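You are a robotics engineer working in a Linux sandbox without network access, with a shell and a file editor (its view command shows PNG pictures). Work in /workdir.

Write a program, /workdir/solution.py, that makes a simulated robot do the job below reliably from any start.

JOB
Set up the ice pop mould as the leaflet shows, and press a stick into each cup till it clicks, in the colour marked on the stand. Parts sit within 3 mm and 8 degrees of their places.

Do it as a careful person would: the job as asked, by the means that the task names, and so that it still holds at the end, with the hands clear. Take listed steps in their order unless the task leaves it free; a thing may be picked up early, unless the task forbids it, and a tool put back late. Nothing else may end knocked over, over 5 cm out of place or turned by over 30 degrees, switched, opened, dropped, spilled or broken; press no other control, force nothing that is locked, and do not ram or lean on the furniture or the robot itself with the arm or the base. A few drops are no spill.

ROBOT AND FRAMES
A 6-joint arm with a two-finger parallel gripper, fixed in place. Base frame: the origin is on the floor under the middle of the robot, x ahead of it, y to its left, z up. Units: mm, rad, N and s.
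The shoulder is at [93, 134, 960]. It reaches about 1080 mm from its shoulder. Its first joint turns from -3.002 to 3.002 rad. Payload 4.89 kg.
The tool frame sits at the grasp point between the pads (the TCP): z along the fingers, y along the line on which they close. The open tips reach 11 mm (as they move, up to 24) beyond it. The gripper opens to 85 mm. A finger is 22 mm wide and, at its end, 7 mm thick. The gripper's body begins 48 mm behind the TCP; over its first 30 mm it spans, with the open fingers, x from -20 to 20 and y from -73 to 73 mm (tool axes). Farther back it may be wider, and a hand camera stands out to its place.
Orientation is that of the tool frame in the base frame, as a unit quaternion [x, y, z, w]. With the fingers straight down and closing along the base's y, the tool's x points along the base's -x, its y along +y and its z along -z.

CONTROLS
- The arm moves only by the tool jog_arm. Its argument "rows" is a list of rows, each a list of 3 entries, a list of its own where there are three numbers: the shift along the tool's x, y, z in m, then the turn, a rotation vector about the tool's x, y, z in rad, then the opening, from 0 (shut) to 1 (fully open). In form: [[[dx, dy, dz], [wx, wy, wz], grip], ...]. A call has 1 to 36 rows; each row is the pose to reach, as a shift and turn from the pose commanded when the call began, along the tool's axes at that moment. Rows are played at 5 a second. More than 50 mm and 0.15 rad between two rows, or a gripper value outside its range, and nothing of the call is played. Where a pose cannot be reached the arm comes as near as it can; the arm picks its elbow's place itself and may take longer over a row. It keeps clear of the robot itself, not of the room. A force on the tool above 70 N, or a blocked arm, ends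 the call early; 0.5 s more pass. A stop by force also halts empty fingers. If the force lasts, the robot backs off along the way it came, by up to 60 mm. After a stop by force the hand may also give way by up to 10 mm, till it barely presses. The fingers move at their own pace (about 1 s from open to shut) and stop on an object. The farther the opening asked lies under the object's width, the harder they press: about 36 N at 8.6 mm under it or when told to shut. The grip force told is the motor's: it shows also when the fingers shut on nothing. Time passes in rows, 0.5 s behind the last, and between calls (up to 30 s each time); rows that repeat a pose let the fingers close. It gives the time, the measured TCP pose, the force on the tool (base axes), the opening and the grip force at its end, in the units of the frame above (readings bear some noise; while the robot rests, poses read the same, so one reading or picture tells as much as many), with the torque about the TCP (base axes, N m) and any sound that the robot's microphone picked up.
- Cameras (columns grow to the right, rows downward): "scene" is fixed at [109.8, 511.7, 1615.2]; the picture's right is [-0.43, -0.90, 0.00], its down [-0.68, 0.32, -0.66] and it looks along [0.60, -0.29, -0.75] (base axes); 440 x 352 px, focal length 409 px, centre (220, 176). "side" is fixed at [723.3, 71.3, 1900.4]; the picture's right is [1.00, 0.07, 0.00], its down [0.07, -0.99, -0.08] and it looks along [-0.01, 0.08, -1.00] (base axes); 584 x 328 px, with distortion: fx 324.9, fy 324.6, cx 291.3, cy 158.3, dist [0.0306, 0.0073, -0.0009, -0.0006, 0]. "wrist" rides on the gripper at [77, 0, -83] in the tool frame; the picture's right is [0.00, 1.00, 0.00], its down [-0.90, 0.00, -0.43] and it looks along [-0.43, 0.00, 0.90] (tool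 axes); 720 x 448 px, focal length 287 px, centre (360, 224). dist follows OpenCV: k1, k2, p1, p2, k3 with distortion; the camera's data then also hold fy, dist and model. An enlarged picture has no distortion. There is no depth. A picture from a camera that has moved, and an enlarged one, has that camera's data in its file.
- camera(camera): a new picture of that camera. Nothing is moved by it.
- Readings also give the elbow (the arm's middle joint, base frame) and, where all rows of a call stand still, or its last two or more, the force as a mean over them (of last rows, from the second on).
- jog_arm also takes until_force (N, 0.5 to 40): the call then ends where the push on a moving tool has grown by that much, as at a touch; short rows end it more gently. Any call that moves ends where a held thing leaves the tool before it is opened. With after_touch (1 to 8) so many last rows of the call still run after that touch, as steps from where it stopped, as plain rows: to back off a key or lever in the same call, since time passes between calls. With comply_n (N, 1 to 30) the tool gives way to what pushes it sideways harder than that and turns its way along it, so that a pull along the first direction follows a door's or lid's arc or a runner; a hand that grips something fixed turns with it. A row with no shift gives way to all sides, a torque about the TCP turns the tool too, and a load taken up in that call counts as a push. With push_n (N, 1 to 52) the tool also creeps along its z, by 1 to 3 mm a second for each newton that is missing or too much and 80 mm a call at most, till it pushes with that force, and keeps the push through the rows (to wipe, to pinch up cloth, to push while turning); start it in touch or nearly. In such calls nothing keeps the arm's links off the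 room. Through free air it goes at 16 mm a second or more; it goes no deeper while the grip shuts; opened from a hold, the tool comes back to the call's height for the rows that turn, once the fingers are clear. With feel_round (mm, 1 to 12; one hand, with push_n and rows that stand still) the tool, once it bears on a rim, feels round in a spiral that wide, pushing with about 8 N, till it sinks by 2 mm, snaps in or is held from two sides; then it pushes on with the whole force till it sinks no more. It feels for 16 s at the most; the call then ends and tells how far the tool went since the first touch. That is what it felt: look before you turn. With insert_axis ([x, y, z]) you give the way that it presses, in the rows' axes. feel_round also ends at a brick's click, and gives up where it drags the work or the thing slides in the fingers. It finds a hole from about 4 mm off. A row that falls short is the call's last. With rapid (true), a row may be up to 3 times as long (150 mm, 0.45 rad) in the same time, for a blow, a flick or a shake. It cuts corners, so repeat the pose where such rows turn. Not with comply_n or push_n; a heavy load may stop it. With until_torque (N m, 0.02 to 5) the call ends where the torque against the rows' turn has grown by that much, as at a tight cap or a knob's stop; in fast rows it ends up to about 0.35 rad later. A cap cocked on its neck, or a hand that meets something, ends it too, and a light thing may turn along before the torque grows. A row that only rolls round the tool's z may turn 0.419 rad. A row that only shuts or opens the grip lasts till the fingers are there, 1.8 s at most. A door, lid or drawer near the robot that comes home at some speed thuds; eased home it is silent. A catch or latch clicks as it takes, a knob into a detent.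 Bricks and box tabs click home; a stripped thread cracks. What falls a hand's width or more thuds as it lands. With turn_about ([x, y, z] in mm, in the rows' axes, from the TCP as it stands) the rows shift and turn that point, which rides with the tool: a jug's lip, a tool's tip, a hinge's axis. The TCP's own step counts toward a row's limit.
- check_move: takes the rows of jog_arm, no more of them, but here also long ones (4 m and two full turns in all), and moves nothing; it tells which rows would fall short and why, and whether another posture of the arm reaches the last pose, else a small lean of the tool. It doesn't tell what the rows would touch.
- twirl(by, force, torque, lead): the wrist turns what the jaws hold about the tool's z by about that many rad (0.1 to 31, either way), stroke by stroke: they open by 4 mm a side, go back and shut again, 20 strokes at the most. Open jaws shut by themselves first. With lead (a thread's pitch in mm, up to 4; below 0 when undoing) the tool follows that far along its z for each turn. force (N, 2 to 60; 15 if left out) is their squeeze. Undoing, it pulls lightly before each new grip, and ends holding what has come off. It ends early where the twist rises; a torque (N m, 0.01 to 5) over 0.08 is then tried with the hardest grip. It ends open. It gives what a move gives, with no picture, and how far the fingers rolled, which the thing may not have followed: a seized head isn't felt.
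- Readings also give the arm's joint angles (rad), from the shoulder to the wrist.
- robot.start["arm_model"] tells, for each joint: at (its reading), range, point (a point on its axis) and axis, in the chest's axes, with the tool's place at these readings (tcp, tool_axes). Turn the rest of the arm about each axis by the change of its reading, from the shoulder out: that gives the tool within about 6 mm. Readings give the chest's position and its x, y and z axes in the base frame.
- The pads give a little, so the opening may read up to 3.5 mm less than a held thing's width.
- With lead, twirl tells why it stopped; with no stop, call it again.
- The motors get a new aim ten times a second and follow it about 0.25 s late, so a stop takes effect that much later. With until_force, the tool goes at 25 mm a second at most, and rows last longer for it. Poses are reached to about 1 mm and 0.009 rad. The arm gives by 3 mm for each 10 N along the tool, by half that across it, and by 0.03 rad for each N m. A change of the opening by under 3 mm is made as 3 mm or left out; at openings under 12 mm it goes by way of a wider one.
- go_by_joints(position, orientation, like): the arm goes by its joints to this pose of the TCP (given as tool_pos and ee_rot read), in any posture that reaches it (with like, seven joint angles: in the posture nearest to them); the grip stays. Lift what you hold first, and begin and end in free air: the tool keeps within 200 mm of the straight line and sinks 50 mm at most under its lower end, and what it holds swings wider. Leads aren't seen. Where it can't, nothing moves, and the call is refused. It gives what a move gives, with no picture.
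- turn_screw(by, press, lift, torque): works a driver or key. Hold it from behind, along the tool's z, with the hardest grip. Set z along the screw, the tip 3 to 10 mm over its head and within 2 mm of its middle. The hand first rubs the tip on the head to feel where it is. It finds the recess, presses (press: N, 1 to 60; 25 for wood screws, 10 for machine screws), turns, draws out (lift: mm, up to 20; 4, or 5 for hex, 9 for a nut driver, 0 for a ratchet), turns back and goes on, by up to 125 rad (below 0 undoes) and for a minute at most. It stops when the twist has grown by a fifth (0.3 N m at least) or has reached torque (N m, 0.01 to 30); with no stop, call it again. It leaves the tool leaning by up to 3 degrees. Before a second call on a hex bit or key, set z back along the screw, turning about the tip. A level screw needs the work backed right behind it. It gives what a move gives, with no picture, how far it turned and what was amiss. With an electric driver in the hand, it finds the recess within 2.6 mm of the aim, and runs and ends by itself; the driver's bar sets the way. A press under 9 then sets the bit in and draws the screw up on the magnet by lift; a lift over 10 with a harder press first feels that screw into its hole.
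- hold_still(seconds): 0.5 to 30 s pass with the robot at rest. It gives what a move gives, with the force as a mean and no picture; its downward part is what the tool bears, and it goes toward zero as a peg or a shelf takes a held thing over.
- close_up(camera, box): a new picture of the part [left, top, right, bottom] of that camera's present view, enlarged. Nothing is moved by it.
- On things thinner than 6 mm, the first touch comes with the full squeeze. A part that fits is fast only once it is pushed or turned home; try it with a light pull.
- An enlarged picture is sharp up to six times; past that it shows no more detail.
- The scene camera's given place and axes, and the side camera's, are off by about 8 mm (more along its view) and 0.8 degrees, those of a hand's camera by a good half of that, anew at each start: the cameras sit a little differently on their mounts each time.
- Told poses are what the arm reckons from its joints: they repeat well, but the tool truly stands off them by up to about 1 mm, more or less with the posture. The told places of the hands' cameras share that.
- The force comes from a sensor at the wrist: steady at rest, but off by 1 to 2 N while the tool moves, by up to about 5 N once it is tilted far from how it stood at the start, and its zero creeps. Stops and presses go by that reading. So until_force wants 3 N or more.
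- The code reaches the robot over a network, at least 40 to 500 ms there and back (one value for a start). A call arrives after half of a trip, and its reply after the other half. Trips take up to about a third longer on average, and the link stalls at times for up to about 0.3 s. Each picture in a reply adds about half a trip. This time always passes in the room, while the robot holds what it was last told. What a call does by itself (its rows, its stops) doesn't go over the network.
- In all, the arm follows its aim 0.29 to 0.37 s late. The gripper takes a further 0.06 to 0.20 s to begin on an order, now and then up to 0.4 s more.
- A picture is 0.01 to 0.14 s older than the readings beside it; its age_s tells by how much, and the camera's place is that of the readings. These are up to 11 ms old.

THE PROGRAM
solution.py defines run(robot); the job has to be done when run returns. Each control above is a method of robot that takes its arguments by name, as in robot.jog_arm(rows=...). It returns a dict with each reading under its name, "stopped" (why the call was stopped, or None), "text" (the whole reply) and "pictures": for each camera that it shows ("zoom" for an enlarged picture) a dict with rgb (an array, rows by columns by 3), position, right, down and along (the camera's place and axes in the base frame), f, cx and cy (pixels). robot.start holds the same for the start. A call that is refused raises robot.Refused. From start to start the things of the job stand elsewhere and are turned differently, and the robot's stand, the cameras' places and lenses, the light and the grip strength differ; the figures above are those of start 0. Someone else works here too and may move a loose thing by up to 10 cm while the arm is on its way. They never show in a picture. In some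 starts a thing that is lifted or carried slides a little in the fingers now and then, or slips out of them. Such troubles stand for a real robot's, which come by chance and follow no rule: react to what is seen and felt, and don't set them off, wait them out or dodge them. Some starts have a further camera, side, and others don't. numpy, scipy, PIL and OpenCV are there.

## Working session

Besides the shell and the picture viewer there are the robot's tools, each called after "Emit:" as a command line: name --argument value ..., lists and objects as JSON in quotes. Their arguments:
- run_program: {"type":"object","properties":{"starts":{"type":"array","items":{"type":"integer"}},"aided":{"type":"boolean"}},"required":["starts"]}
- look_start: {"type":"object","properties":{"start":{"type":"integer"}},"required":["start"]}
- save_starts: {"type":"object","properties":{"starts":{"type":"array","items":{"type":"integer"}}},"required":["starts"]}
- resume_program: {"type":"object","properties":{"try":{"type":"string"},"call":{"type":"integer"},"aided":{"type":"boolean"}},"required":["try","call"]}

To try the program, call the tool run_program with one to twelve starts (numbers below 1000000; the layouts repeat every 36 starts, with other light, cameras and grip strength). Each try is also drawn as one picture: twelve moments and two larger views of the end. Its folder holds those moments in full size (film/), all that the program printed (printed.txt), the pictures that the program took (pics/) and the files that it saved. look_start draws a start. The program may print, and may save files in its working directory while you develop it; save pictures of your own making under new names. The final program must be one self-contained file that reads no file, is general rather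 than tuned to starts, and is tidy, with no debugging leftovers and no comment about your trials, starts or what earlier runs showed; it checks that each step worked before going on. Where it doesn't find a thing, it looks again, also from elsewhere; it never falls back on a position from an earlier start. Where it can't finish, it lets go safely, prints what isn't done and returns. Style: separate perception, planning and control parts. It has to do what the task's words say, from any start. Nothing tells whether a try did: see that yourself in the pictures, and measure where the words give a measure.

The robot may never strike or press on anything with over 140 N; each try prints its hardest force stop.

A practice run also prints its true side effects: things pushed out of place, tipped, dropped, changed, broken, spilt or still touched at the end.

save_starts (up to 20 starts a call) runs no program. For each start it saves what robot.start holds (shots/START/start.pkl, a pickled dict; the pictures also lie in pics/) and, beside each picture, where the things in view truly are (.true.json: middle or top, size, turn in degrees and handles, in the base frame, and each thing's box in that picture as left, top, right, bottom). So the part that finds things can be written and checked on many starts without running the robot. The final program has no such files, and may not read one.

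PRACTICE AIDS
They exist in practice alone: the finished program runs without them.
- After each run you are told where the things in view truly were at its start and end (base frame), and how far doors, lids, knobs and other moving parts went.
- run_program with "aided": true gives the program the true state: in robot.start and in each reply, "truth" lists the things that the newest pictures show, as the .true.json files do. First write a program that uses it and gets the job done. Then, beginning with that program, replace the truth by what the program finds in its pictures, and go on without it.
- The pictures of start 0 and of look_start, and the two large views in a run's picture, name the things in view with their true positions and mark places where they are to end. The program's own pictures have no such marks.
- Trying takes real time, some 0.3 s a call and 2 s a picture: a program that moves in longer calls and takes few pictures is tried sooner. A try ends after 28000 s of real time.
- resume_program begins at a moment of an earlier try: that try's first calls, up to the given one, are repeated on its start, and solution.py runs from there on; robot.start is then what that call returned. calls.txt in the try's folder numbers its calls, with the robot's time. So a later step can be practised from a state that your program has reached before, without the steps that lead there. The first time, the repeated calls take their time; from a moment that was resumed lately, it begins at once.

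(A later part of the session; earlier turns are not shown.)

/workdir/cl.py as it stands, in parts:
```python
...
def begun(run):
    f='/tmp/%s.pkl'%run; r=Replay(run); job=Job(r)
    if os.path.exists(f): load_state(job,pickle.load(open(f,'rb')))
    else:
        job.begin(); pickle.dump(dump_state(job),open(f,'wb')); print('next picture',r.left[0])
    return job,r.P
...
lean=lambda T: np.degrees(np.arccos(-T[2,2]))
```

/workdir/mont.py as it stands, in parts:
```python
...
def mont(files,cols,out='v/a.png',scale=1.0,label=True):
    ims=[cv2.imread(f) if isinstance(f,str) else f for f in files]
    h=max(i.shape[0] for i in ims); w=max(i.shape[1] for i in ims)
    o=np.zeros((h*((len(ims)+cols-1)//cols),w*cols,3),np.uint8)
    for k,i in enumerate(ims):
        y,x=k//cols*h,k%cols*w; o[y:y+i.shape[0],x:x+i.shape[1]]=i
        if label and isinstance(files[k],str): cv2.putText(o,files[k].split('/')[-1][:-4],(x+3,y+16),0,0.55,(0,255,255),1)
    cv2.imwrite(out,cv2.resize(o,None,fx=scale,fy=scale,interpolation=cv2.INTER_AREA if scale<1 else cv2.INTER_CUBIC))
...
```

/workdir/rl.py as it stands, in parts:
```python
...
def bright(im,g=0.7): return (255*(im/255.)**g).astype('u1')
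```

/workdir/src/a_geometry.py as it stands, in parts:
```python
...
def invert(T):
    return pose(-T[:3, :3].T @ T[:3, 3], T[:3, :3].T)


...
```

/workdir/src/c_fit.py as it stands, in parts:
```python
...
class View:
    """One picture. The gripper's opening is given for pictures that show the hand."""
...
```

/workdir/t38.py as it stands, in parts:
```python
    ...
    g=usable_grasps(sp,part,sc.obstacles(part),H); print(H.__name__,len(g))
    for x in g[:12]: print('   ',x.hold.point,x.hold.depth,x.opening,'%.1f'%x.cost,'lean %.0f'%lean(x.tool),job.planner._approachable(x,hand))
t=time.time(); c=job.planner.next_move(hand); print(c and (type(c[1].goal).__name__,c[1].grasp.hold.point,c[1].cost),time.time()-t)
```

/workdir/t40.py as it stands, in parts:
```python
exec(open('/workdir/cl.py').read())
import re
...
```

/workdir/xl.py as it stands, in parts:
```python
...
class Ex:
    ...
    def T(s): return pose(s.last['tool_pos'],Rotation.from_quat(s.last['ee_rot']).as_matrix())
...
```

Emit:
run_program --starts '[149,150,151,152,154,155,156,157,158,159,160,161]'

```text
start 149: the program ran to its end; ended at 941 s after 360 calls; force stops 0; side effects: none; picture: runs/044_start149/film.png
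truly, at the start (base frame, mm): blue rail middle [584.0, 393.0, 766.0], turned -45.0 degrees; blue rail middle [902.0, 75.0, 766.0], turned -45.0 degrees; mould cup middle [356.0, 424.0, 781.0], turned 108.0 degrees; mould cup middle [457.0, 331.0, 790.0], turned 0.0 degrees; mould cup middle [469.0, 165.0, 781.0], turned -115.0 degrees; mould cup middle [470.0, 400.0, 790.0], turned -45.0 degrees; mould cup middle [444.0, 470.0, 781.0], turned 147.0 degrees; mould cup middle [757.0, 226.0, 790.0], turned -61.0 degrees; red pop stick middle [946.0, 125.0, 763.0], turned 90.0 degrees; yellow pop stick middle [724.0, -76.0, 763.0], turned -140.0 degrees; green pop stick middle [901.0, -135.0, 763.0], turned -109.0 degrees; red pop stick middle [950.0, -84.0, 762.0], turned 35.0 degrees; yellow pop stick middle [813.0, 57.0, 804.0], turned -45.0 degrees; green pop stick middle [780.0, -158.0, 763.0], turned -93.0 degrees; mould stand middle [672.0, 163.0, 794.0], turned -45.0 degrees; mould board middle [696.0, 188.0, 775.0], turned -45.0 degrees
truly, at the end (base frame, mm): blue rail middle [695.0, 185.0, 828.0], turned -45.0 degrees; blue rail middle [650.0, 140.0, 828.0], turned -45.0 degrees; mould cup middle [650.0, 140.0, 804.0], turned 97.0 degrees; mould cup middle [696.0, 185.0, 804.0], turned 7.0 degrees; mould cup middle [688.0, 101.0, 804.0], turned -97.0 degrees; mould cup middle [657.0, 225.0, 804.0], turned -57.0 degrees; mould cup middle [610.0, 179.0, 804.0], turned 113.0 degrees; mould cup middle [736.0, 145.0, 804.0], turned -69.0 degrees; red pop stick middle [657.0, 224.0, 834.0], turned -45.0 degrees; yellow pop stick middle [650.0, 139.0, 834.0], turned -45.0 degrees; green pop stick middle [689.0, 100.0, 833.0], turned -46.0 degrees; red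 pop stick middle [610.0, 179.0, 834.0], turned -45.0 degrees; yellow pop stick middle [696.0, 185.0, 834.0], turned -45.0 degrees; green pop stick middle [736.0, 144.0, 834.0], turned -45.0 degrees; mould stand middle [672.0, 163.0, 794.0], turned -45.0 degrees; mould board middle [697.0, 187.0, 775.0], turned -45.0 degrees
The mould is set up.

start 150: the program ran to its end; ended at 1142 s after 422 calls; force stops 0; side effects: none; picture: runs/044_start150/film.png
truly, at the start (base frame, mm): blue rail middle [690.0, 429.0, 766.0], turned -45.0 degrees; blue rail middle [1008.0, 110.0, 766.0], turned -45.0 degrees; mould cup middle [446.0, 373.0, 781.0], turned 151.0 degrees; mould cup middle [577.0, 441.0, 790.0], turned 7.0 degrees; mould cup middle [660.0, 309.0, 790.0], turned 26.0 degrees; mould cup middle [520.0, 486.0, 781.0], turned -153.0 degrees; mould cup middle [509.0, 274.0, 781.0], turned -141.0 degrees; mould cup middle [893.0, 261.0, 790.0], turned -21.0 degrees; red pop stick middle [926.0, -87.0, 763.0], turned -75.0 degrees; yellow pop stick middle [736.0, 109.0, 760.0], turned 35.0 degrees; green pop stick middle [1027.0, -106.0, 764.0], turned -79.0 degrees; red pop stick middle [1036.0, 181.0, 763.0], turned 171.0 degrees; yellow pop stick middle [919.0, 92.0, 804.0], turned -45.0 degrees; green pop stick middle [860.0, -24.0, 763.0], turned 121.0 degrees; mould stand middle [778.0, 198.0, 794.0], turned -45.0 degrees
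truly, at the end (base frame, mm): blue rail middle [800.0, 220.0, 828.0], turned -45.0 degrees; blue rail middle [755.0, 175.0, 828.0], turned -45.0 degrees; mould cup middle [795.0, 134.0, 804.0], turned 89.0 degrees; mould cup middle [761.0, 260.0, 804.0], turned -16.0 degrees; mould cup middle [840.0, 179.0, 804.0], turned -17.0 degrees; mould cup middle [754.0, 174.0, 804.0], turned -156.0 degrees; mould cup middle [799.0, 220.0, 804.0], turned 159.0 degrees; mould cup middle [715.0, 215.0, 804.0], turned 9.0 degrees; red pop stick middle [760.0, 260.0, 834.0], turned 135.0 degrees; yellow pop stick middle [754.0, 173.0, 834.0], turned 135.0 degrees; green pop stick middle [794.0, 134.0, 834.0], turned 135.0 degrees; red pop stick middle [715.0, 215.0, 833.0], turned -45.0 degrees; yellow pop stick middle [800.0, 220.0, 833.0], turned -45.0 degrees; green pop stick middle [839.0, 179.0, 834.0], turned 136.0 degrees; mould stand middle [778.0, 198.0, 794.0], turned -45.0 degrees
The mould is set up.

start 151: the program ran to its end; ended at 1010 s after 379 calls; force stops 0; side effects: none; picture: runs/044_start151/film.png
truly, at the start (base frame, mm): blue rail middle [655.0, 393.0, 766.0], turned -45.0 degrees; blue rail middle [973.0, 75.0, 766.0], turned -45.0 degrees; mould cup middle [503.0, 442.0, 781.0], turned 47.0 degrees; mould cup middle [471.0, 280.0, 781.0], turned 80.0 degrees; mould cup middle [625.0, 115.0, 781.0], turned -179.0 degrees; mould cup middle [406.0, 382.0, 781.0], turned 152.0 degrees; mould cup middle [500.0, 366.0, 790.0], turned 125.0 degrees; mould cup middle [938.0, 218.0, 781.0], turned 2.0 degrees; red pop stick middle [814.0, -81.0, 763.0], turned -52.0 degrees; yellow pop stick middle [753.0, -32.0, 762.0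], turned -86.0 degrees; green pop stick middle [1144.0, -37.0, 762.0], turned 104.0 degrees; red pop stick middle [910.0, -155.0, 763.0], turned -76.0 degrees; yellow pop stick middle [884.0, 57.0, 804.0], turned -45.0 degrees; green pop stick middle [930.0, -24.0, 804.0], turned 116.0 degrees; mould stand middle [742.0, 163.0, 794.0], turned -45.0 degrees; mould board middle [767.0, 188.0, 775.0], turned -45.0 degrees
truly, at the end (base frame, mm): blue rail middle [765.0, 185.0, 828.0], turned -45.0 degrees; blue rail middle [720.0, 140.0, 828.0], turned 135.0 degrees; mould cup middle [759.0, 102.0, 804.0], turned 8.0 degrees; mould cup middle [765.0, 186.0, 804.0], turned 28.0 degrees; mould cup middle [804.0, 146.0, 804.0], turned -140.0 degrees; mould cup middle [720.0, 141.0, 804.0], turned 142.0 degrees; mould cup middle [725.0, 225.0, 804.0], turned 82.0 degrees; mould cup middle [680.0, 180.0, 804.0], turned -48.0 degrees; red pop stick middle [725.0, 225.0, 834.0], turned 134.0 degrees; yellow pop stick middle [721.0, 141.0, 833.0], turned -45.0 degrees; green pop stick middle [759.0, 101.0, 833.0], turned -45.0 degrees; red pop stick middle [680.0, 180.0, 834.0], turned 135.0 degrees; yellow pop stick middle [765.0, 186.0, 834.0], turned -45.0 degrees; green pop stick middle [805.0, 146.0, 834.0], turned 136.0 degrees; orange t-shirt middle [522.0, 707.0, 777.0], its own corners (two of the hem, then the upper outer ends) [[465.0, 651.0, 742.0], [509.0, 711.0, 741.0], [622.0, 675.0, 741.0], [425.0, 727.0, 741.0]], the middle of its top edge [590.0, 757.0, 745.0], 19% lying open; folded orange t-shirt middle [252.0, 622.0, 771.0], turned -44.0 degrees
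The mould is set up.

start 152: the program ran to its end; ended at 1194 s after 408 calls; force stops 0; side effects: none; picture: runs/044_start152/film.png
truly, at the start (base frame, mm): blue rail middle [690.0, 358.0, 766.0], turned -45.0 degrees; blue rail middle [1008.0, 40.0, 766.0], turned -45.0 degrees; mould cup middle [515.0, 247.0, 781.0], turned -65.0 degrees; mould cup middle [473.0, 356.0, 781.0], turned 110.0 degrees; mould cup middle [848.0, 327.0, 781.0], turned 126.0 degrees; mould cup middle [564.0, 389.0, 790.0], turned 145.0 degrees; mould cup middle [626.0, 315.0, 790.0], turned -45.0 degrees; mould cup middle [603.0, 101.0, 781.0], turned -2.0 degrees; red pop stick middle [870.0, -113.0, 763.0], turned 178.0 degrees; yellow pop stick middle [707.0, 50.0, 763.0], turned -75.0 degrees; green pop stick middle [987.0, -93.0, 799.0], turned -89.0 degrees; red pop stick middle [1056.0, -125.0, 763.0], turned -99.0 degrees; yellow pop stick middle [761.0, -48.0, 763.0], turned 166.0 degrees; green pop stick middle [988.0, -199.0, 763.0], turned -112.0 degrees; orange t-shirt middle [557.0, 671.0, 777.0], its own corners (two of the hem, then the upper outer ends) [[501.0, 616.0, 742.0], [545.0, 675.0, 741.0], [658.0, 640.0, 741.0], [461.0, 692.0, 741.0]], the middle of its top edge [626.0, 721.0, 745.0], 19% lying open; mould stand middle [778.0, 127.0, 794.0], turned -45.0 degrees
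truly, at the end (base frame, mm): blue rail middle [800.0, 149.0, 828.0], turned -45.0 degrees; blue rail middle [755.0, 104.0, 828.0], turned -45.0 degrees; mould cup middle [761.0, 189.0, 804.0], turned -33.0 degrees; mould cup middle [716.0, 144.0, 804.0], turned 18.0 degrees; mould cup middle [795.0, 64.0, 804.0], turned 66.0 degrees; mould cup middle [800.0, 149.0, 804.0], turned 3.0 degrees; mould cup middle [840.0, 111.0, 804.0], turned 50.0 degrees; red pop stick middle [760.0, 189.0, 834.0], turned 134.0 degrees; yellow pop stick middle [755.0, 104.0, 833.0], turned 136.0 degrees; green pop stick middle [840.0, 110.0, 834.0], turned -45.0 degrees; red pop stick middle [716.0, 143.0, 834.0], turned -45.0 degrees; yellow pop stick middle [800.0, 149.0, 833.0], turned -45.0 degrees; green pop stick middle [795.0, 64.0, 833.0], turned 135.0 degrees; mould board middle [803.0, 152.0, 775.0], turned -45.0 degrees; purple tea towel middle [1282.0, -85.0, 767.0], its own corners [[1323.0, -89.0, 741.0], [1354.0, -183.0, 741.0], [1365.0, -51.0, 741.0], [1189.0, -18.0, 742.0]], 17% lying open; mould stand middle [778.0, 127.0, 794.0], turned -45.0 degrees
back middle stick: the move was cut short
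The mould is set up.

start 154: the program ran to its end; ended at 1203 s after 449 calls; force stops 0; side effects: none; picture: runs/044_start154/film.png
truly, at the start (base frame, mm): blue rail middle [655.0, 252.0, 766.0], turned -45.0 degrees; blue rail middle [973.0, -66.0, 766.0], turned -45.0 degrees; mould cup middle [533.0, 339.0, 781.0], turned -151.0 degrees; mould cup middle [460.0, 160.0, 781.0], turned 151.0 degrees; mould cup middle [842.0, 169.0, 781.0], turned -39.0 degrees; mould cup middle [413.0, 231.0, 781.0], turned 148.0 degrees; mould cup middle [560.0, 248.0, 790.0], turned 49.0 degrees; mould cup middle [737.0, 263.0, 781.0], turned 111.0 degrees; red pop stick middle [936.0, -290.0, 763.0], turned 38.0 degrees; yellow pop stick middle [785.0, -159.0, 763.0], turned -58.0 degrees; green pop stick middle [978.0, -234.0, 770.0], turned 125.0 degrees; red pop stick middle [942.0, 69.0, 763.0], turned -16.0 degrees; yellow pop stick middle [859.0, -109.0, 799.0], turned 141.0 degrees; green pop stick middle [854.0, -261.0, 763.0], turned -18.0 degrees; orange t-shirt middle [522.0, 565.0, 777.0], its own corners (two of the hem, then the upper outer ends) [[465.0, 510.0, 742.0], [509.0, 569.0, 741.0], [622.0, 534.0, 741.0], [425.0, 586.0, 741.0]], the middle of its top edge [590.0, 615.0, 745.0], 19% lying open; folded orange t-shirt middle [252.0, 481.0, 771.0], turned -44.0 degrees
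truly, at the end (base frame, mm): blue rail middle [766.0, 43.0, 828.0], turned -45.0 degrees; blue rail middle [720.0, -2.0, 828.0], turned 135.0 degrees; mould cup middle [760.0, -42.0, 804.0], turned 106.0 degrees; mould cup middle [679.0, 37.0, 804.0], turned 140.0 degrees; mould cup middle [726.0, 83.0, 804.0], turned -45.0 degrees; mould cup middle [720.0, -2.0, 804.0], turned -160.0 degrees; mould cup middle [765.0, 44.0, 804.0], turned 53.0 degrees; mould cup middle [805.0, 3.0, 804.0], turned 28.0 degrees; red pop stick middle [680.0, 37.0, 834.0], turned -44.0 degrees; yellow pop stick middle [720.0, -3.0, 833.0], turned -45.0 degrees; green pop stick middle [760.0, -41.0, 834.0], turned 135.0 degrees; red pop stick middle [725.0, 83.0, 834.0], turned 135.0 degrees; yellow pop stick middle [765.0, 43.0, 834.0], turned 135.0 degrees; green pop stick middle [805.0, 4.0, 833.0], turned 135.0 degrees; mould board middle [767.0, 46.0, 775.0], turned -45.0 degrees; mould stand middle [743.0, 21.0, 794.0], turned -45.0 degrees
front right stick: a stick did not come up
The mould is set up.

start 155: the program ran to its end; ended at 1080 s after 425 calls; force stops 0; side effects: none; picture: runs/044_start155/film.png
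truly, at the start (base frame, mm): blue rail middle [655.0, 252.0, 766.0], turned -45.0 degrees; blue rail middle [973.0, -66.0, 766.0], turned -45.0 degrees; mould cup middle [514.0, 175.0, 790.0], turned 16.0 degrees; mould cup middle [536.0, 257.0, 790.0], turned -51.0 degrees; mould cup middle [490.0, 77.0, 781.0], turned -104.0 degrees; mould cup middle [435.0, 139.0, 781.0], turned 70.0 degrees; mould cup middle [436.0, 263.0, 781.0], turned 98.0 degrees; mould cup middle [790.0, 137.0, 790.0], turned -9.0 degrees; red pop stick middle [858.0, -264.0, 763.0], turned 155.0 degrees; yellow pop stick middle [787.0, -202.0, 763.0], turned -21.0 degrees; green pop stick middle [925.0, -300.0, 763.0], turned 2.0 degrees; red pop stick middle [993.0, -268.0, 764.0], turned -81.0 degrees; yellow pop stick middle [711.0, -128.0, 763.0], turned 64.0 degrees; green pop stick middle [881.0, -179.0, 804.0], turned -45.0 degrees; mould stand middle [742.0, 21.0, 794.0], turned -45.0 degrees; mould board middle [767.0, 46.0, 775.0], turned -45.0 degrees
truly, at the end (base frame, mm): blue rail middle [765.0, 43.0, 828.0], turned -45.0 degrees; blue rail middle [720.0, -2.0, 828.0], turned 135.0 degrees; mould cup middle [766.0, 43.0, 804.0], turned -47.0 degrees; mould cup middle [727.0, 83.0, 804.0], turned -55.0 degrees; mould cup middle [760.0, -42.0, 804.0], turned -142.0 degrees; mould cup middle [680.0, 38.0, 804.0], turned 37.0 degrees; mould cup middle [721.0, -3.0, 804.0], turned 40.0 degrees; mould cup middle [804.0, 4.0, 804.0], turned -20.0 degrees; red pop stick middle [727.0, 83.0, 833.0], turned 135.0 degrees; yellow pop stick middle [720.0, -2.0, 833.0], turned 135.0 degrees; green pop stick middle [759.0, -41.0, 834.0], turned 135.0 degrees; red pop stick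 middle [680.0, 37.0, 833.0], turned 135.0 degrees; yellow pop stick middle [765.0, 43.0, 834.0], turned 135.0 degrees; green pop stick middle [804.0, 4.0, 834.0], turned -45.0 degrees; mould board middle [767.0, 46.0, 775.0], turned -45.0 degrees; mould stand middle [743.0, 21.0, 794.0], turned -45.0 degrees
The mould is set up.

start 156: the program ran to its end; ended at 1710 s after 538 calls; force stops 0; side effects: none; picture: runs/044_start156/film.png
truly, at the start (base frame, mm): blue rail middle [690.0, 287.0, 766.0], turned -45.0 degrees; blue rail middle [1008.0, -31.0, 766.0], turned -45.0 degrees; mould cup middle [544.0, 175.0, 781.0], turned -22.0 degrees; mould cup middle [441.0, 253.0, 781.0], turned 154.0 degrees; mould cup middle [593.0, 40.0, 781.0], turned -99.0 degrees; mould cup middle [564.0, 253.0, 790.0], turned -41.0 degrees; mould cup middle [528.0, 332.0, 781.0], turned 150.0 degrees; mould cup middle [910.0, 183.0, 781.0], turned 38.0 degrees; red pop stick middle [861.0, -164.0, 763.0], turned -28.0 degrees; yellow pop stick middle [724.0, -70.0, 763.0], turned -137.0 degrees; green pop stick middle [1100.0, -233.0, 763.0], turned -161.0 degrees; red pop stick middle [1011.0, -141.0, 804.0], turned -45.0 degrees; yellow pop stick middle [766.0, -127.0, 763.0], turned 105.0 degrees; green pop stick middle [1101.0, -154.0, 763.0], turned 59.0 degrees; mould stand middle [778.0, 57.0, 794.0], turned -45.0 degrees; mould board middle [803.0, 81.0, 775.0], turned -45.0 degrees
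truly, at the end (base frame, mm): blue rail middle [802.0, 80.0, 828.0], turned -45.0 degrees; blue rail middle [757.0, 35.0, 828.0], turned -45.0 degrees; mould cup middle [803.0, 80.0, 804.0], turned -10.0 degrees; mould cup middle [757.0, 34.0, 804.0], turned -126.0 degrees; mould cup middle [842.0, 40.0, 804.0], turned -23.0 degrees; mould cup middle [763.0, 119.0, 804.0], turned -30.0 degrees; mould cup middle [797.0, -6.0, 804.0], turned 8.0 degrees; mould cup middle [718.0, 74.0, 804.0], turned -4.0 degrees; red pop stick middle [717.0, 75.0, 833.0], turned 135.0 degrees; yellow pop stick middle [802.0, 80.0, 834.0], turned 136.0 degrees; green pop stick middle [842.0, 39.0, 833.0], turned -45.0 degrees; red pop stick middle [764.0, 119.0, 833.0], turned -44.0 degrees; yellow pop stick middle [757.0, 33.0, 833.0], turned -45.0 degrees; green pop stick middle [797.0, -5.0, 833.0], turned 135.0 degrees; mould stand middle [779.0, 57.0, 794.0], turned -45.0 degrees
back right stick: the move was cut short
back right stick: the move was cut short
The mould is set up.

start 157: the program ran to its end; ended at 1030 s after 390 calls; force stops 0; side effects: none; picture: runs/044_start157/film.png
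truly, at the start (base frame, mm): blue rail middle [619.0, 287.0, 766.0], turned -45.0 degrees; blue rail middle [938.0, -31.0, 766.0], turned -45.0 degrees; mould cup middle [478.0, 359.0, 781.0], turned 82.0 degrees; mould cup middle [390.0, 240.0, 781.0], turned -15.0 degrees; mould cup middle [513.0, 82.0, 781.0], turned -17.0 degrees; mould cup middle [426.0, 139.0, 781.0], turned 48.0 degrees; mould cup middle [517.0, 294.0, 790.0], turned -17.0 degrees; mould cup middle [699.0, 338.0, 781.0], turned 2.0 degrees; red pop stick middle [988.0, -184.0, 763.0], turned -144.0 degrees; yellow pop stick middle [813.0, -44.0, 804.0], turned 63.0 degrees; green pop stick middle [833.0, -264.0, 763.0], turned -46.0 degrees; red pop stick middle [786.0, -224.0, 763.0], turned 77.0 degrees; yellow pop stick middle [614.0, 5.0, 763.0], turned 117.0 degrees; green pop stick middle [827.0, -164.0, 804.0], turned 166.0 degrees; mould stand middle [707.0, 57.0, 794.0], turned -45.0 degrees
truly, at the end (base frame, mm): blue rail middle [730.0, 79.0, 828.0], turned -45.0 degrees; blue rail middle [684.0, 34.0, 828.0], turned -45.0 degrees; mould cup middle [685.0, 33.0, 804.0], turned 81.0 degrees; mould cup middle [725.0, -5.0, 804.0], turned -8.0 degrees; mould cup middle [730.0, 79.0, 804.0], turned 25.0 degrees; mould cup middle [645.0, 74.0, 804.0], turned 2.0 degrees; mould cup middle [690.0, 119.0, 804.0], turned -123.0 degrees; mould cup middle [769.0, 40.0, 804.0], turned -43.0 degrees; red pop stick middle [645.0, 75.0, 833.0], turned 135.0 degrees; yellow pop stick middle [731.0, 78.0, 834.0], turned 135.0 degrees; green pop stick middle [725.0, -6.0, 834.0], turned -45.0 degrees; red pop stick middle [689.0, 120.0, 833.0], turned 135.0 degrees; yellow pop stick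 middle [685.0, 33.0, 834.0], turned -44.0 degrees; green pop stick middle [770.0, 39.0, 834.0], turned 136.0 degrees; mould stand middle [707.0, 57.0, 794.0], turned -45.0 degrees; mould board middle [732.0, 81.0, 775.0], turned -45.0 degrees
The mould is set up.

start 158: the program ran to its end; ended at 1401 s after 512 calls; force stops 0; side effects: none; picture: runs/044_start158/film.png
truly, at the start (base frame, mm): blue rail middle [725.0, 393.0, 766.0], turned -45.0 degrees; blue rail middle [1044.0, 75.0, 766.0], turned -45.0 degrees; mould cup middle [501.0, 320.0, 756.0], turned -55.0 degrees; mould cup middle [664.0, 363.0, 790.0], turned -42.0 degrees; mould cup middle [665.0, 115.0, 781.0], turned 139.0 degrees; mould cup middle [555.0, 479.0, 781.0], turned -85.0 degrees; mould cup middle [527.0, 414.0, 781.0], turned 59.0 degrees; mould cup middle [944.0, 267.0, 781.0], turned -49.0 degrees; red pop stick middle [976.0, -12.0, 799.0], turned 170.0 degrees; yellow pop stick middle [906.0, 8.0, 804.0], turned -45.0 degrees; green pop stick middle [1084.0, -88.0, 763.0], turned -140.0 degrees; red pop stick middle [980.0, -163.0, 763.0], turned 167.0 degrees; yellow pop stick middle [761.0, 20.0, 763.0], turned 150.0 degrees; green pop stick middle [876.0, -74.0, 763.0], turned 83.0 degrees; mould stand middle [813.0, 163.0, 794.0], turned -45.0 degrees; mould board middle [838.0, 188.0, 775.0], turned -45.0 degrees
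truly, at the end (base frame, mm): blue rail middle [837.0, 185.0, 828.0], turned -45.0 degrees; blue rail middle [791.0, 140.0, 828.0], turned -45.0 degrees; mould cup middle [792.0, 141.0, 804.0], turned 21.0 degrees; mould cup middle [837.0, 186.0, 804.0], turned -67.0 degrees; mould cup middle [877.0, 146.0, 804.0], turned 139.0 degrees; mould cup middle [752.0, 179.0, 804.0], turned -175.0 degrees; mould cup middle [798.0, 225.0, 804.0], turned 73.0 degrees; mould cup middle [830.0, 99.0, 804.0], turned -2.0 degrees; red pop stick middle [798.0, 225.0, 834.0], turned 136.0 degrees; yellow pop stick middle [838.0, 185.0, 834.0], turned -45.0 degrees; green pop stick middle [878.0, 146.0, 834.0], turned 135.0 degrees; red pop stick middle [752.0, 178.0, 834.0], turned 135.0 degrees; yellow pop stick middle [792.0, 140.0, 833.0], turned 135.0 degrees; green pop stick middle [831.0, 99.0, 833.0], turned -45.0 degrees
front rail: a rail did not come up
front right cup: the move was cut short
The mould is set up.

start 159: the program ran to its end; ended at 969 s after 375 calls; force stops 0; side effects: none; picture: runs/044_start159/film.png
truly, at the start (base frame, mm): blue rail middle [619.0, 358.0, 766.0], turned -45.0 degrees; blue rail middle [938.0, 40.0, 766.0], turned -45.0 degrees; mould cup middle [368.0, 291.0, 781.0], turned 155.0 degrees; mould cup middle [452.0, 216.0, 781.0], turned -31.0 degrees; mould cup middle [796.0, 291.0, 781.0], turned 177.0 degrees; mould cup middle [397.0, 364.0, 756.0], turned -145.0 degrees; mould cup middle [503.0, 455.0, 781.0], turned -50.0 degrees; mould cup middle [846.0, 207.0, 781.0], turned 81.0 degrees; red pop stick middle [983.0, -122.0, 762.0], turned -130.0 degrees; yellow pop stick middle [673.0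, -15.0, 763.0], turned 54.0 degrees; green pop stick middle [843.0, -189.0, 763.0], turned -129.0 degrees; red pop stick middle [940.0, -71.0, 804.0], turned -45.0 degrees; yellow pop stick middle [849.0, 21.0, 804.0], turned -45.0 degrees; green pop stick middle [941.0, -174.0, 759.0], turned -3.0 degrees
truly, at the end (base frame, mm): blue rail middle [730.0, 150.0, 828.0], turned -45.0 degrees; blue rail middle [685.0, 105.0, 828.0], turned -45.0 degrees; mould cup middle [686.0, 104.0, 804.0], turned 104.0 degrees; mould cup middle [690.0, 189.0, 804.0], turned -3.0 degrees; mould cup middle [769.0, 110.0, 804.0], turned 148.0 degrees; mould cup middle [645.0, 143.0, 804.0], turned -10.0 degrees; mould cup middle [726.0, 65.0, 804.0], turned -59.0 degrees; mould cup middle [730.0, 150.0, 804.0], turned 59.0 degrees; red pop stick middle [646.0, 143.0, 833.0], turned 136.0 degrees; yellow pop stick middle [686.0, 103.0, 833.0], turned -45.0 degrees; green pop stick middle [769.0, 111.0, 834.0], turned -45.0 degrees; red pop stick middle [691.0, 189.0, 834.0], turned -45.0 degrees; yellow pop stick middle [731.0, 149.0, 834.0], turned -45.0 degrees; green pop stick middle [726.0, 65.0, 833.0], turned -45.0 degrees; mould stand middle [707.0, 127.0, 794.0], turned -45.0 degrees
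The mould is set up.

start 160: the program ran to its end; ended at 1531 s after 552 calls; force stops 0; side effects: mould stick on the floor; picture: runs/044_start160/film.png
truly, at the start (base frame, mm): blue rail middle [655.0, 323.0, 766.0], turned -45.0 degrees; blue rail middle [973.0, 4.0, 766.0], turned -45.0 degrees; mould cup middle [456.0, 265.0, 781.0], turned -145.0 degrees; mould cup middle [588.0, 282.0, 790.0], turned 127.0 degrees; mould cup middle [742.0, 343.0, 781.0], turned -157.0 degrees; mould cup middle [487.0, 192.0, 756.0], turned -44.0 degrees; mould cup middle [479.0, 364.0, 781.0], turned 15.0 degrees; mould cup middle [513.0, 122.0, 781.0], turned 171.0 degrees; red pop stick middle [930.0, -60.0, 804.0], turned -45.0 degrees; yellow pop stick middle [776.0, -125.0, 763.0], turned 53.0 degrees; green pop stick middle [1033.0, -175.0, 763.0], turned 8.0 degrees; red pop stick middle [890.0, -212.0, 763.0], turned 88.0 degrees; yellow pop stick middle [621.0, 20.0, 763.0], turned 145.0 degrees; green pop stick middle [1056.0, -132.0, 762.0], turned -24.0 degrees; mould stand middle [742.0, 92.0, 794.0], turned -45.0 degrees; mould board middle [767.0, 117.0, 775.0], turned -45.0 degrees
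truly, at the end (base frame, mm): blue rail middle [766.0, 115.0, 828.0], turned -45.0 degrees; blue rail middle [720.0, 69.0, 828.0], turned 135.0 degrees; mould cup middle [726.0, 154.0, 804.0], turned -131.0 degrees; mould cup middle [806.0, 76.0, 804.0], turned 119.0 degrees; mould cup middle [765.0, 114.0, 804.0], turned -78.0 degrees; mould cup middle [681.0, 108.0, 804.0], turned 116.0 degrees; mould cup middle [760.0, 30.0, 804.0], turned -36.0 degrees; mould cup middle [721.0, 69.0, 804.0], turned 176.0 degrees; red pop stick middle [727.0, 153.0, 834.0], turned -44.0 degrees; yellow pop stick middle [721.0, 69.0, 833.0], turned -44.0 degrees; green pop stick middle [806.0, 75.0, 834.0], turned -45.0 degrees; red pop stick middle [616.0, -972.0, 23.0], turned -51.0 degrees; yellow pop stick middle [765.0, 113.0, 834.0], turned -46.0 degrees; green pop stick middle [760.0, 30.0, 834.0], turned 135.0 degrees; mould stand middle [743.0, 92.0, 794.0], turned -45.0 degrees
front rail: a rail did not come up
front left stick: the move was cut short
front left stick: the move was cut short
front left stick: the move was cut short
front left stick: no way is found to bring a part there
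Not done: front left stick.

start 161: the program ran to its end; ended at 995 s after 368 calls; force stops 0; side effects: none; picture: runs/044_start161/film.png
truly, at the start (base frame, mm): blue rail middle [655.0, 464.0, 766.0], turned -45.0 degrees; blue rail middle [973.0, 146.0, 766.0], turned -45.0 degrees; mould cup middle [498.0, 308.0, 781.0], turned -108.0 degrees; mould cup middle [521.0, 542.0, 781.0], turned 34.0 degrees; mould cup middle [915.0, 287.0, 781.0], turned -139.0 degrees; mould cup middle [422.0, 467.0, 781.0], turned 62.0 degrees; mould cup middle [453.0, 361.0, 781.0], turned 112.0 degrees; mould cup middle [584.0, 191.0, 781.0], turned 147.0 degrees; red pop stick middle [975.0, 38.0, 804.0], turned -102.0 degrees; yellow pop stick middle [835.0, 79.0, 804.0], turned -45.0 degrees; green pop stick middle [863.0, -90.0, 763.0], turned 56.0 degrees; red pop stick middle [999.0, -43.0, 763.0], turned -48.0 degrees; yellow pop stick middle [884.0, 127.0, 804.0], turned -45.0 degrees; green pop stick middle [821.0, -10.0, 763.0], turned -114.0 degrees; folded orange t-shirt middle [251.0, 693.0, 771.0], turned -44.0 degrees; folded orange t-shirt middle [248.0, 694.0, 750.0], turned -46.0 degrees
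truly, at the end (base frame, mm): blue rail middle [765.0, 256.0, 828.0], turned -45.0 degrees; blue rail middle [720.0, 211.0, 828.0], turned -45.0 degrees; mould cup middle [765.0, 256.0, 804.0], turned -114.0 degrees; mould cup middle [760.0, 172.0, 804.0], turned -122.0 degrees; mould cup middle [680.0, 250.0, 804.0], turned -176.0 degrees; mould cup middle [720.0, 211.0, 804.0], turned 54.0 degrees; mould cup middle [726.0, 296.0, 804.0], turned 136.0 degrees; mould cup middle [805.0, 218.0, 804.0], turned -174.0 degrees; red pop stick middle [727.0, 295.0, 833.0], turned -45.0 degrees; yellow pop stick middle [720.0, 211.0, 834.0], turned -45.0 degrees; green pop stick middle [759.0, 173.0, 834.0], turned 135.0 degrees; red pop stick middle [680.0, 250.0, 835.0], turned 132.0 degrees; yellow pop stick middle [765.0, 256.0, 834.0], turned -45.0 degrees; green pop stick middle [805.0, 218.0, 833.0], turned 135.0 degrees; folded orange t-shirt middle [251.0, 693.0, 771.0], turned -44.0 degrees; folded orange t-shirt middle [248.0, 694.0, 750.0], turned -46.0 degrees
The mould is set up.
```

View /workdir/runs/044_start160/film.png

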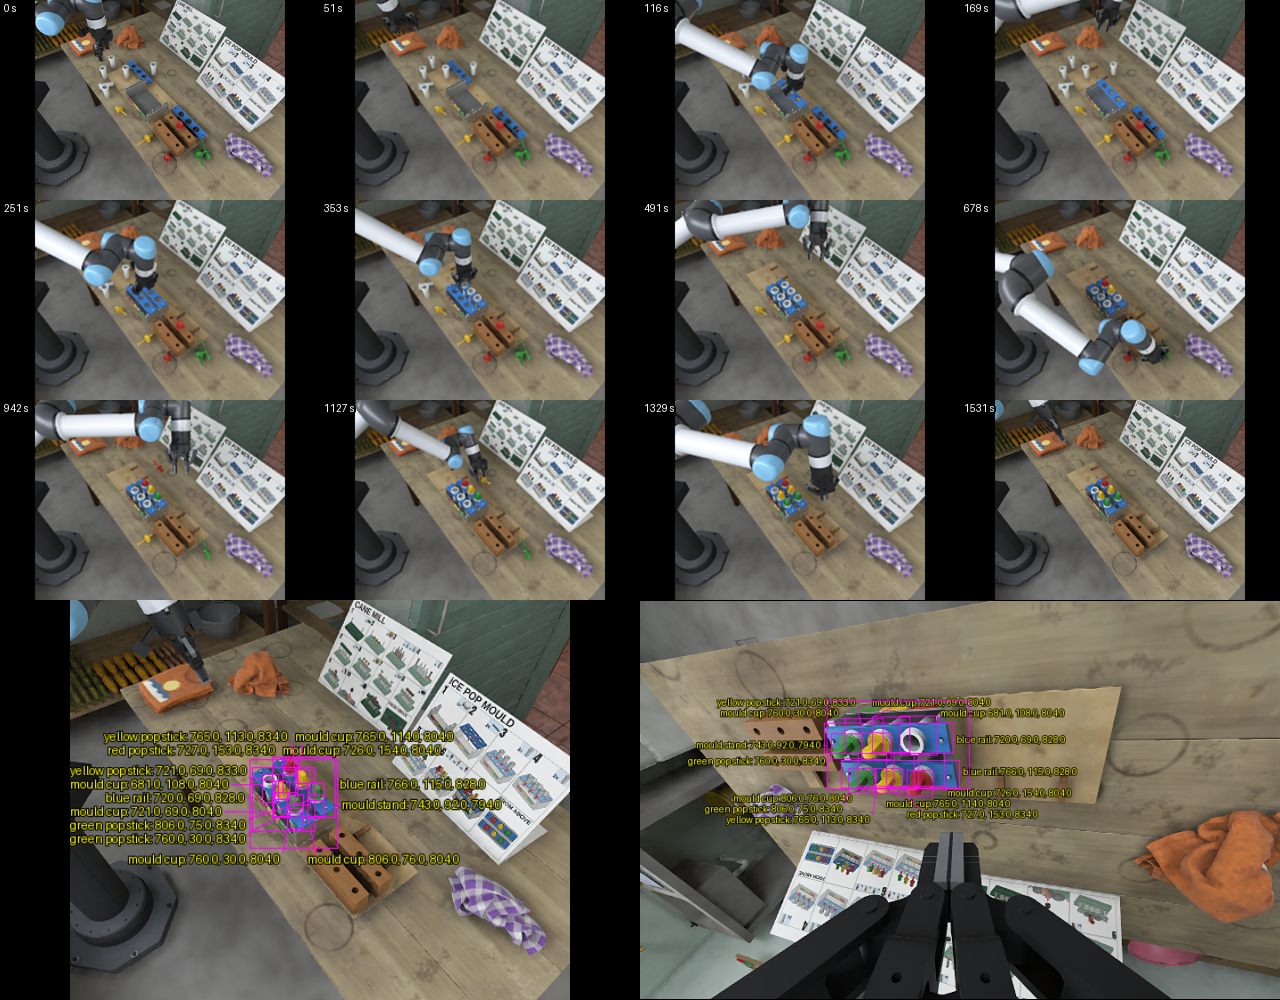

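```bash
cd /workdir && sed -n '1,3p;300,480p' runs/044_start160/calls.txt | cut -c1-150 | awk '{$1=$1};1' | paste -sd'|' | cut -c1-5000; sed -n '/^def fall_risk/,/^class/p' src/f_space.py; cat src/h_arm.py
```

```text
1 8.4 s jog_arm|2 8.5 s camera|3 11.1 s jog_arm|300 787.2 s jog_arm|301 789.1 s jog_arm|302 791.8 s jog_arm|303 791.9 s camera|304 800.0 s jog_arm|305 800.1 s camera|306 802.1 s jog_arm|307 804.9 s jog_arm|308 806.6 s jog_arm|309 809.8 s jog_arm|310 809.9 s camera|311 812.4 s jog_arm|312 826.2 s jog_arm|313 834.6 s jog_arm|314 836.9 s jog_arm|315 837.0 s camera|316 838.3 s jog_arm|317 840.8 s jog_arm|318 842.7 s jog_arm|319 845.4 s jog_arm|320 845.5 s camera|321 849.6 s jog_arm|322 851.0 s jog_arm|323 859.0 s jog_arm|324 860.7 s jog_arm|325 860.8 s camera|326 864.0 s jog_arm|327 864.1 s camera|328 872.1 s jog_arm|329 874.4 s jog_arm|330 874.5 s camera|331 877.3 s jog_arm|332 877.4 s camera|333 884.0 s jog_arm|334 884.1 s camera|335 887.0 s jog_arm|336 887.1 s camera|337 890.5 s jog_arm|338 890.6 s camera|339 898.8 s jog_arm|340 900.1 s jog_arm|341 900.1 s camera|342 904.9 s jog_arm|343 905.0 s camera|344 909.6 s jog_arm|345 909.7 s camera|346 941.6 s jog_arm|347 945.8 s jog_arm|348 945.9 s camera|349 947.0 s jog_arm|350 949.6 s jog_arm|351 951.5 s jog_arm|352 954.2 s jog_arm|353 954.3 s camera|354 957.9 s jog_arm|355 960.2 s jog_arm|356 960.3 s camera|357 964.2 s jog_arm|358 964.3 s camera|359 966.1 s jog_arm|360 968.6 s jog_arm|361 970.0 s jog_arm|362 973.2 s jog_arm|363 973.3 s camera|364 977.3 s jog_arm|365 985.3 s jog_arm|366 986.4 s jog_arm|367 986.5 s camera|368 989.8 s jog_arm|369 989.9 s camera|370 998.0 s jog_arm|371 999.8 s jog_arm|372 1000.0 s camera|373 1002.7 s jog_arm|374 1002.8 s camera|375 1008.6 s jog_arm|376 1008.7 s camera|377 1012.1 s jog_arm|378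 1012.2 s camera|379 1015.3 s jog_arm|380 1015.4 s camera|381 1023.5 s jog_arm|382 1025.0 s jog_arm|383 1025.1 s camera|384 1031.7 s jog_arm|385 1031.8 s camera|386 1036.8 s jog_arm|387 1036.9 s camera|388 1068.6 s jog_arm|389 1076.5 s jog_arm|390 1077.4 s jog_arm|391 1077.5 s camera|392 1078.6 s jog_arm|393 1081.2 s jog_arm|394 1083.1 s jog_arm|395 1085.8 s jog_arm|396 1085.9 s camera|397 1094.0 s jog_arm|398 1094.1 s camera|399 1095.8 s jog_arm|400 1098.7 s jog_arm|401 1100.4 s jog_arm|402 1103.5 s jog_arm|403 1103.6 s camera|404 1105.9 s jog_arm|405 1116.4 s jog_arm|406 1123.4 s jog_arm|407 1123.5 s camera|408 1124.6 s jog_arm|409 1127.3 s jog_arm|410 1129.2 s jog_arm|411 1131.9 s jog_arm|412 1132.0 s camera|413 1140.5 s jog_arm|414 1140.5 s camera|415 1142.1 s jog_arm|416 1145.0 s jog_arm|417 1147.3 s jog_arm|418 1148.8 s jog_arm|419 1151.9 s jog_arm|420 1152.0 s camera|421 1153.8 s jog_arm|422 1157.7 s jog_arm|423 1165.1 s jog_arm|424 1165.2 s camera|425 1166.5 s jog_arm|426 1169.1 s jog_arm|427 1170.8 s jog_arm|428 1173.5 s jog_arm|429 1174.6 s jog_arm|430 1176.2 s jog_arm|431 1178.8 s jog_arm|432 1180.3 s jog_arm|433 1183.5 s jog_arm|434 1183.5 s camera|435 1185.3 s jog_arm|436 1189.1 s jog_arm|437 1194.2 s jog_arm|438 1194.3 s camera|439 1195.4 s jog_arm|440 1197.9 s jog_arm|441 1199.6 s jog_arm|442 1202.3 s jog_arm|443 1202.5 s camera|444 1208.9 s jog_arm|445 1209.0 s camera|446 1210.8 s jog_arm|447 1213.7 s jog_arm|448 1215.2 s jog_arm|449 1218.3 s jog_arm|450 1218.5 s camera|451 1221.8 s jog_arm|452 1225.3 s jog_arm|453 1229.6 s jog_arm|454 1229.7 s camera|455 1230.9 s jog_arm|456 1233.4 s jog_arm|457 1235.3 s jog_arm|458 1238.0 s jog_arm|459 1238.2 s camera|460 1247.5 s jog_arm|461 1247.6 s camera|462 1249.5 s jog_arm|463 1249.6 s camera|464 1251.0 s jog_arm|465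 1255.1 s jog_arm|466 1256.8 s jog_arm|467 1260.0 s jog_arm|468 1260.1 s camera|469 1261.6 s jog_arm|470 1265.5 s jog_arm|471 1270.0 s jog_arm|472 1270.1 s camera|473 1271.3 s jog_arm|474 1273.9 s jog_arm|475 1275.6 s jog_arm|476 1276.9 s jog_arm|477 1279.6 s jog_arm|478 1281.1 s jog_arm|479 1284.2 s jog_arm|480 1284.3 s camera
def fall_risk(path, load, front):
    """Grows with the time that a held part spends near the table's edge or high over it, and with the path's length."""
    places = apply(np.array(paced(path, CARRY_STEP)), load[:, :3])
    return np.sum(np.exp(-edge_distance(places, front).min(1) / (20 + 0.25 * places[..., 2].min(1))) + 0.03)


def ball_gaps(centres, radii, bodies):
    """The least gap between each set of balls and each body, up to FAR."""
    result = np.full((len(centres), len(bodies)), FAR)
    top = max((apply(body.pose, body.shape.corners)[:, 2].max() for body in bodies), default=0)
    sets, balls = np.nonzero(centres[..., 2] - radii < top + FAR)
    points, sizes = centres[sets, balls], radii[balls]

    def box_gap(places, low, high):
        return np.linalg.norm(np.maximum(np.maximum(low - places, places - high), 0), axis=1)

    for column, body in enumerate(bodies):
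        corners = apply(body.pose, body.shape.corners)
        near = np.flatnonzero(box_gap(points, corners.min(0), corners.max(0)) - sizes < FAR)
        local = apply(invert(body.pose), points[near])
        for solid in body.shape.solids:
            gap = box_gap(local, solid.low, solid.high) - sizes[near]
            close = gap < FAR / 2
            gap[close] = np.maximum(solid.gap(local[close]) - sizes[near][close],
                                    np.where(gap[close] > -sizes[near][close], gap[close], -np.inf))
            np.minimum.at(result[:, column], sets[near], gap)
    return result


def aimed(eye, target, roll):
    """The tool pose whose camera, at the eye, sees the target a little above the fingers."""
    camera = pose(eye, axes_from(np.subtract(target, eye), np.cross(-Z, heading(roll))))
    return camera @ turn(-0.2 * X) @ invert(CAMERA_IN_TOOL)


def overview_poses(space, eye, target, roll):
    """Reachable tool poses near a wanted view, the nearest first."""
    inward = unit((space.shoulder - eye) * (1, 1, 0))
    tools = np.array([aimed(eye + pull * inward, target, roll + rad(extra))
                      for pull in range(0, 400, 20) for extra in (0, 15, -15, 30, -30)])
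    return tools[space.allowed(space.joints(tools), 2.0)]


def in_sight(tools, places):
    """For each tool pose, which places its camera sees well, clear of the fingers."""
    local = np.array([apply(invert(tool @ CAMERA_IN_TOOL), places) for tool in tools])
    across, down = np.moveaxis(local[..., :2] / local[..., 2:].clip(min=1), -1, 0)
    return (np.abs(across) < 1.1) & (-0.65 < down) & (down < 0.15) & (np.linalg.norm(local, axis=-1) < 650)


def further_overviews(space, places, taken):
    """Reachable tool poses that see places which the poses taken so far see too seldom, the best first."""
    eyes = grid((-480, 481), (-180, 181), (420, 421), step=120.0).reshape(-1, 3)
    tools = np.array([aimed(eye, (eye[0] + aside, 30, 0), roll)
                      for eye in eyes for aside in (-150, 0, 150) for roll in rad(np.arange(0, 360, 30))])
    tools = tools[space.allowed(space.joints(tools), 2.0)]
    lacking = np.maximum(3 - in_sight(taken, places).sum(0), 0) ** 2
    gains = in_sight(tools, places) @ lacking
    for tool in taken:
        gains[np.linalg.norm(tools[:, :3, 3] - tool[:3, 3], axis=1) < 100] = 0
    return tools[np.argsort(-gains)[:np.count_nonzero(gains)]]


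# ======================================================================================
# Control: the arm
# ======================================================================================

class Setback(Exception):
    """A step did not work out; the job looks again and plans anew."""


class SecondThought(Setback):
    """A close look has shown a part otherwise than was planned for; a new plan is enough."""


MAX_ROWS = 36
ARM_GIVE = 0.6      # the most that the tool stays behind its aim, for each N


class Arm:
    """Moves the arm, works the gripper and takes pictures. Poses are in the board's frame."""

    def __init__(self, robot, space):
        self.robot, self.space, self.lens = robot, space, Lens()
        self.reply = robot.start
        self.asked_opening = FULL_OPENING
        self.aim = self._reading()      # the commanded pose, in the base frame
        self.error = np.eye(4)          # how the tool stood off its aim at the latest picture
        self.listener = None            # is told every sound that is heard

    def _listen(self, reply):
        if self.listener:
            for sound in str(reply.get("heard")).lower().split(","):
                self.listener(sound)
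        return reply

    def _reading(self):
        return pose(self.reply["tool_pos"], Rotation.from_quat(self.reply["ee_rot"]).as_matrix())

    @property
    def pose(self):
        """Where the tool is meant to be."""
        return invert(self.space.frame) @ self.aim @ self.error

    @property
    def place(self):
        """Where the tool is read to be; under a load it stands off its aim."""
        return apply(invert(self.space.frame), self.reply["tool_pos"])

    @property
    def opening(self):
        return self.reply["opening"]

    @property
    def holding(self):
        return self.opening > self.asked_opening + 1.2

    @property
    def push(self):
        """How hard the tool presses down."""
        return self.reply["ft_force"][2]

    def _row(self, step):
        return [(step[:3] / 1000).tolist(), step[3:].tolist(), float(np.clip(self.asked_opening / FULL_OPENING, 0, 1))]

    def play(self, tools, rest=0, **options):
        """Sends one row for each pose, then rests; tells whether all rows were played."""
        aims = [self.space.frame @ tool @ invert(self.error) for tool in list(tools) + [tools[-1]] * rest]
        for first in range(0, len(aims), MAX_ROWS):
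            batch = aims[first:first + MAX_ROWS]
            rows = [self._row(step_between(self.aim, aim)) for aim in batch]
            self.reply = self._listen(self.robot.jog_arm(rows=rows, **options))
            if self.reply["stopped"] and "until_force" in options:
                way, gone = step_between(self.aim, batch[-1]), step_between(self.aim, self._reading())
                self.aim = self.aim @ nudge(way * (gone[:3] @ way[:3]) / max(way[:3] @ way[:3], 1.0))
                return False
            give = ARM_GIVE * np.linalg.norm(self.reply["ft_force"])
            if self.reply["stopped"] or distance(self._reading(), batch[-1]) > 15 + give:
                self.aim, self.error = self._reading(), np.eye(4)
                return False
            self.aim = batch[-1]
        return True

    def follow(self, path, step=TRAVEL_STEP):
        self.error = np.eye(4)
        return self.play(paced([self.pose] + list(path[1:]), step), rest=2)

    def move(self, tool, step=15.0, rest=0, **options):
        """A straight move."""
        return self.play(paced([self.pose, tool], step), rest, **options)

    def feel_down(self):
        """Presses down lightly and feels round in a small spiral till the held part sinks into its place."""
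        self.reply = self.robot.jog_arm(rows=[self._row(np.zeros(6))] * 5, push_n=8, feel_round=4,
                                        insert_axis=(-self.aim[2, :3]).tolist())
        self.aim, self.error = self._reading(), np.eye(4)

    def ease(self):
        """Stops pressing down, without leaving the place."""
        held_back = self._reading()[2, 3] - self.aim[2, 3]
        if held_back > 1:
            self.move(shift(z=held_back) @ self.pose, rest=1)

    def relax(self):
        """Stops pushing in any direction, without leaving the place."""
        self.move(pose(self.place - self.pose[:3, 3]) @ self.pose, step=4.0, rest=1)

    def set_opening(self, opening):
        self.asked_opening = opening
        self.play([self.pose], rest=2)

    def look(self):
        picture = self._listen(self.robot.camera(camera="wrist"))["pictures"]["wrist"]
        view = View(picture, self.space.frame, self.lens, self.opening)
        self.error = invert(self.aim) @ self.space.frame @ view.tool
        return view
```

Emit:
save_starts --starts '[160]'

```text
shots/160: start.pkl, pics/000_scene.true.json, pics/000_wrist.true.json, pics/000_side.true.json
```

```bash
cd /workdir && cat > t48.py <<'EOF'
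exec(open('/workdir/cl.py').read())
run='044_start160'
job,P=begun(run); F=invert(job.space.frame)
ims=[]
for n in sorted(P):
    if 262<=n<=392:
        v=View(P[n],job.space.frame,job.arm.lens); T=v.tool
        if T[2,3]<260:
            print(n,T[:3,3].round(0),'lean %.0f'%lean(T)); im=bright(P[n]['rgb'][...,::-1].copy()); cv2.putText(im,str(n),(5,30),0,1,(0,255,255),2); ims.append(im)
mont(ims,4,scale=0.62)
EOF
OMP_NUM_THREADS=1 python3 t48.py; sed -n '255,300p' runs/044_start160/calls.txt | awk '{print $1,$2,substr($4,1,3)}' | paste -sd'|'
```

```text
next picture 28
263 [-59. 184.  93.] lean 3
267 [-157.  185.   52.] lean 55
272 [-115.  185.   65.] lean 54
274 [ 54.  15. 214.] lean 52
281 [ 44. -25. 175.] lean 53
285 [ 60.  33. 192.] lean 1
294 [ 60.  34. 184.] lean 1
298 [ 318. -130.   94.] lean 14
303 [ 326. -123.   83.] lean 14
305 [-56. 186.  85.] lean 3
310 [-59. 185.  94.] lean 3
315 [-156.  186.   52.] lean 55
320 [-115.  185.   65.] lean 55
325 [  15. -208.  219.] lean 51
348 [-156.  232.   77.] lean 14
353 [-169.  231.   68.] lean 14
356 [-221.  214.   71.] lean 10
358 [-215.  208.   89.] lean 52
363 [-182.  187.   90.] lean 53
367 [ -48. -230.  221.] lean 54
391 [ 173. -100.   78.] lean 6
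255 681.2 jog|256 681.3 cam|257 688.0 jog|258 688.1 cam|259 689.9 jog|260 692.8 jog|261 694.3 jog|262 697.4 jog|263 697.5 cam|264 699.9 jog|265 703.6 jog|266 710.7 jog|267 710.8 cam|268 712.1 jog|269 714.7 jog|270 716.6 jog|271 719.3 jog|272 719.4 cam|273 727.7 jog|274 727.9 cam|275 729.5 jog|276 732.5 jog|277 734.9 jog|278 736.0 jog|279 737.7 jog|280 740.9 jog|281 741.0 cam|282 742.7 jog|283 746.7 jog|284 749.8 jog|285 749.9 cam|286 751.2 jog|287 753.8 jog|288 755.7 jog|289 759.2 jog|290 760.3 jog|291 762.5 jog|292 764.1 jog|293 767.3 jog|294 767.4 cam|295 769.4 jog|296 778.4 jog|297 781.8 jog|298 781.9 cam|299 784.6 jog|300 787.2 jog
```

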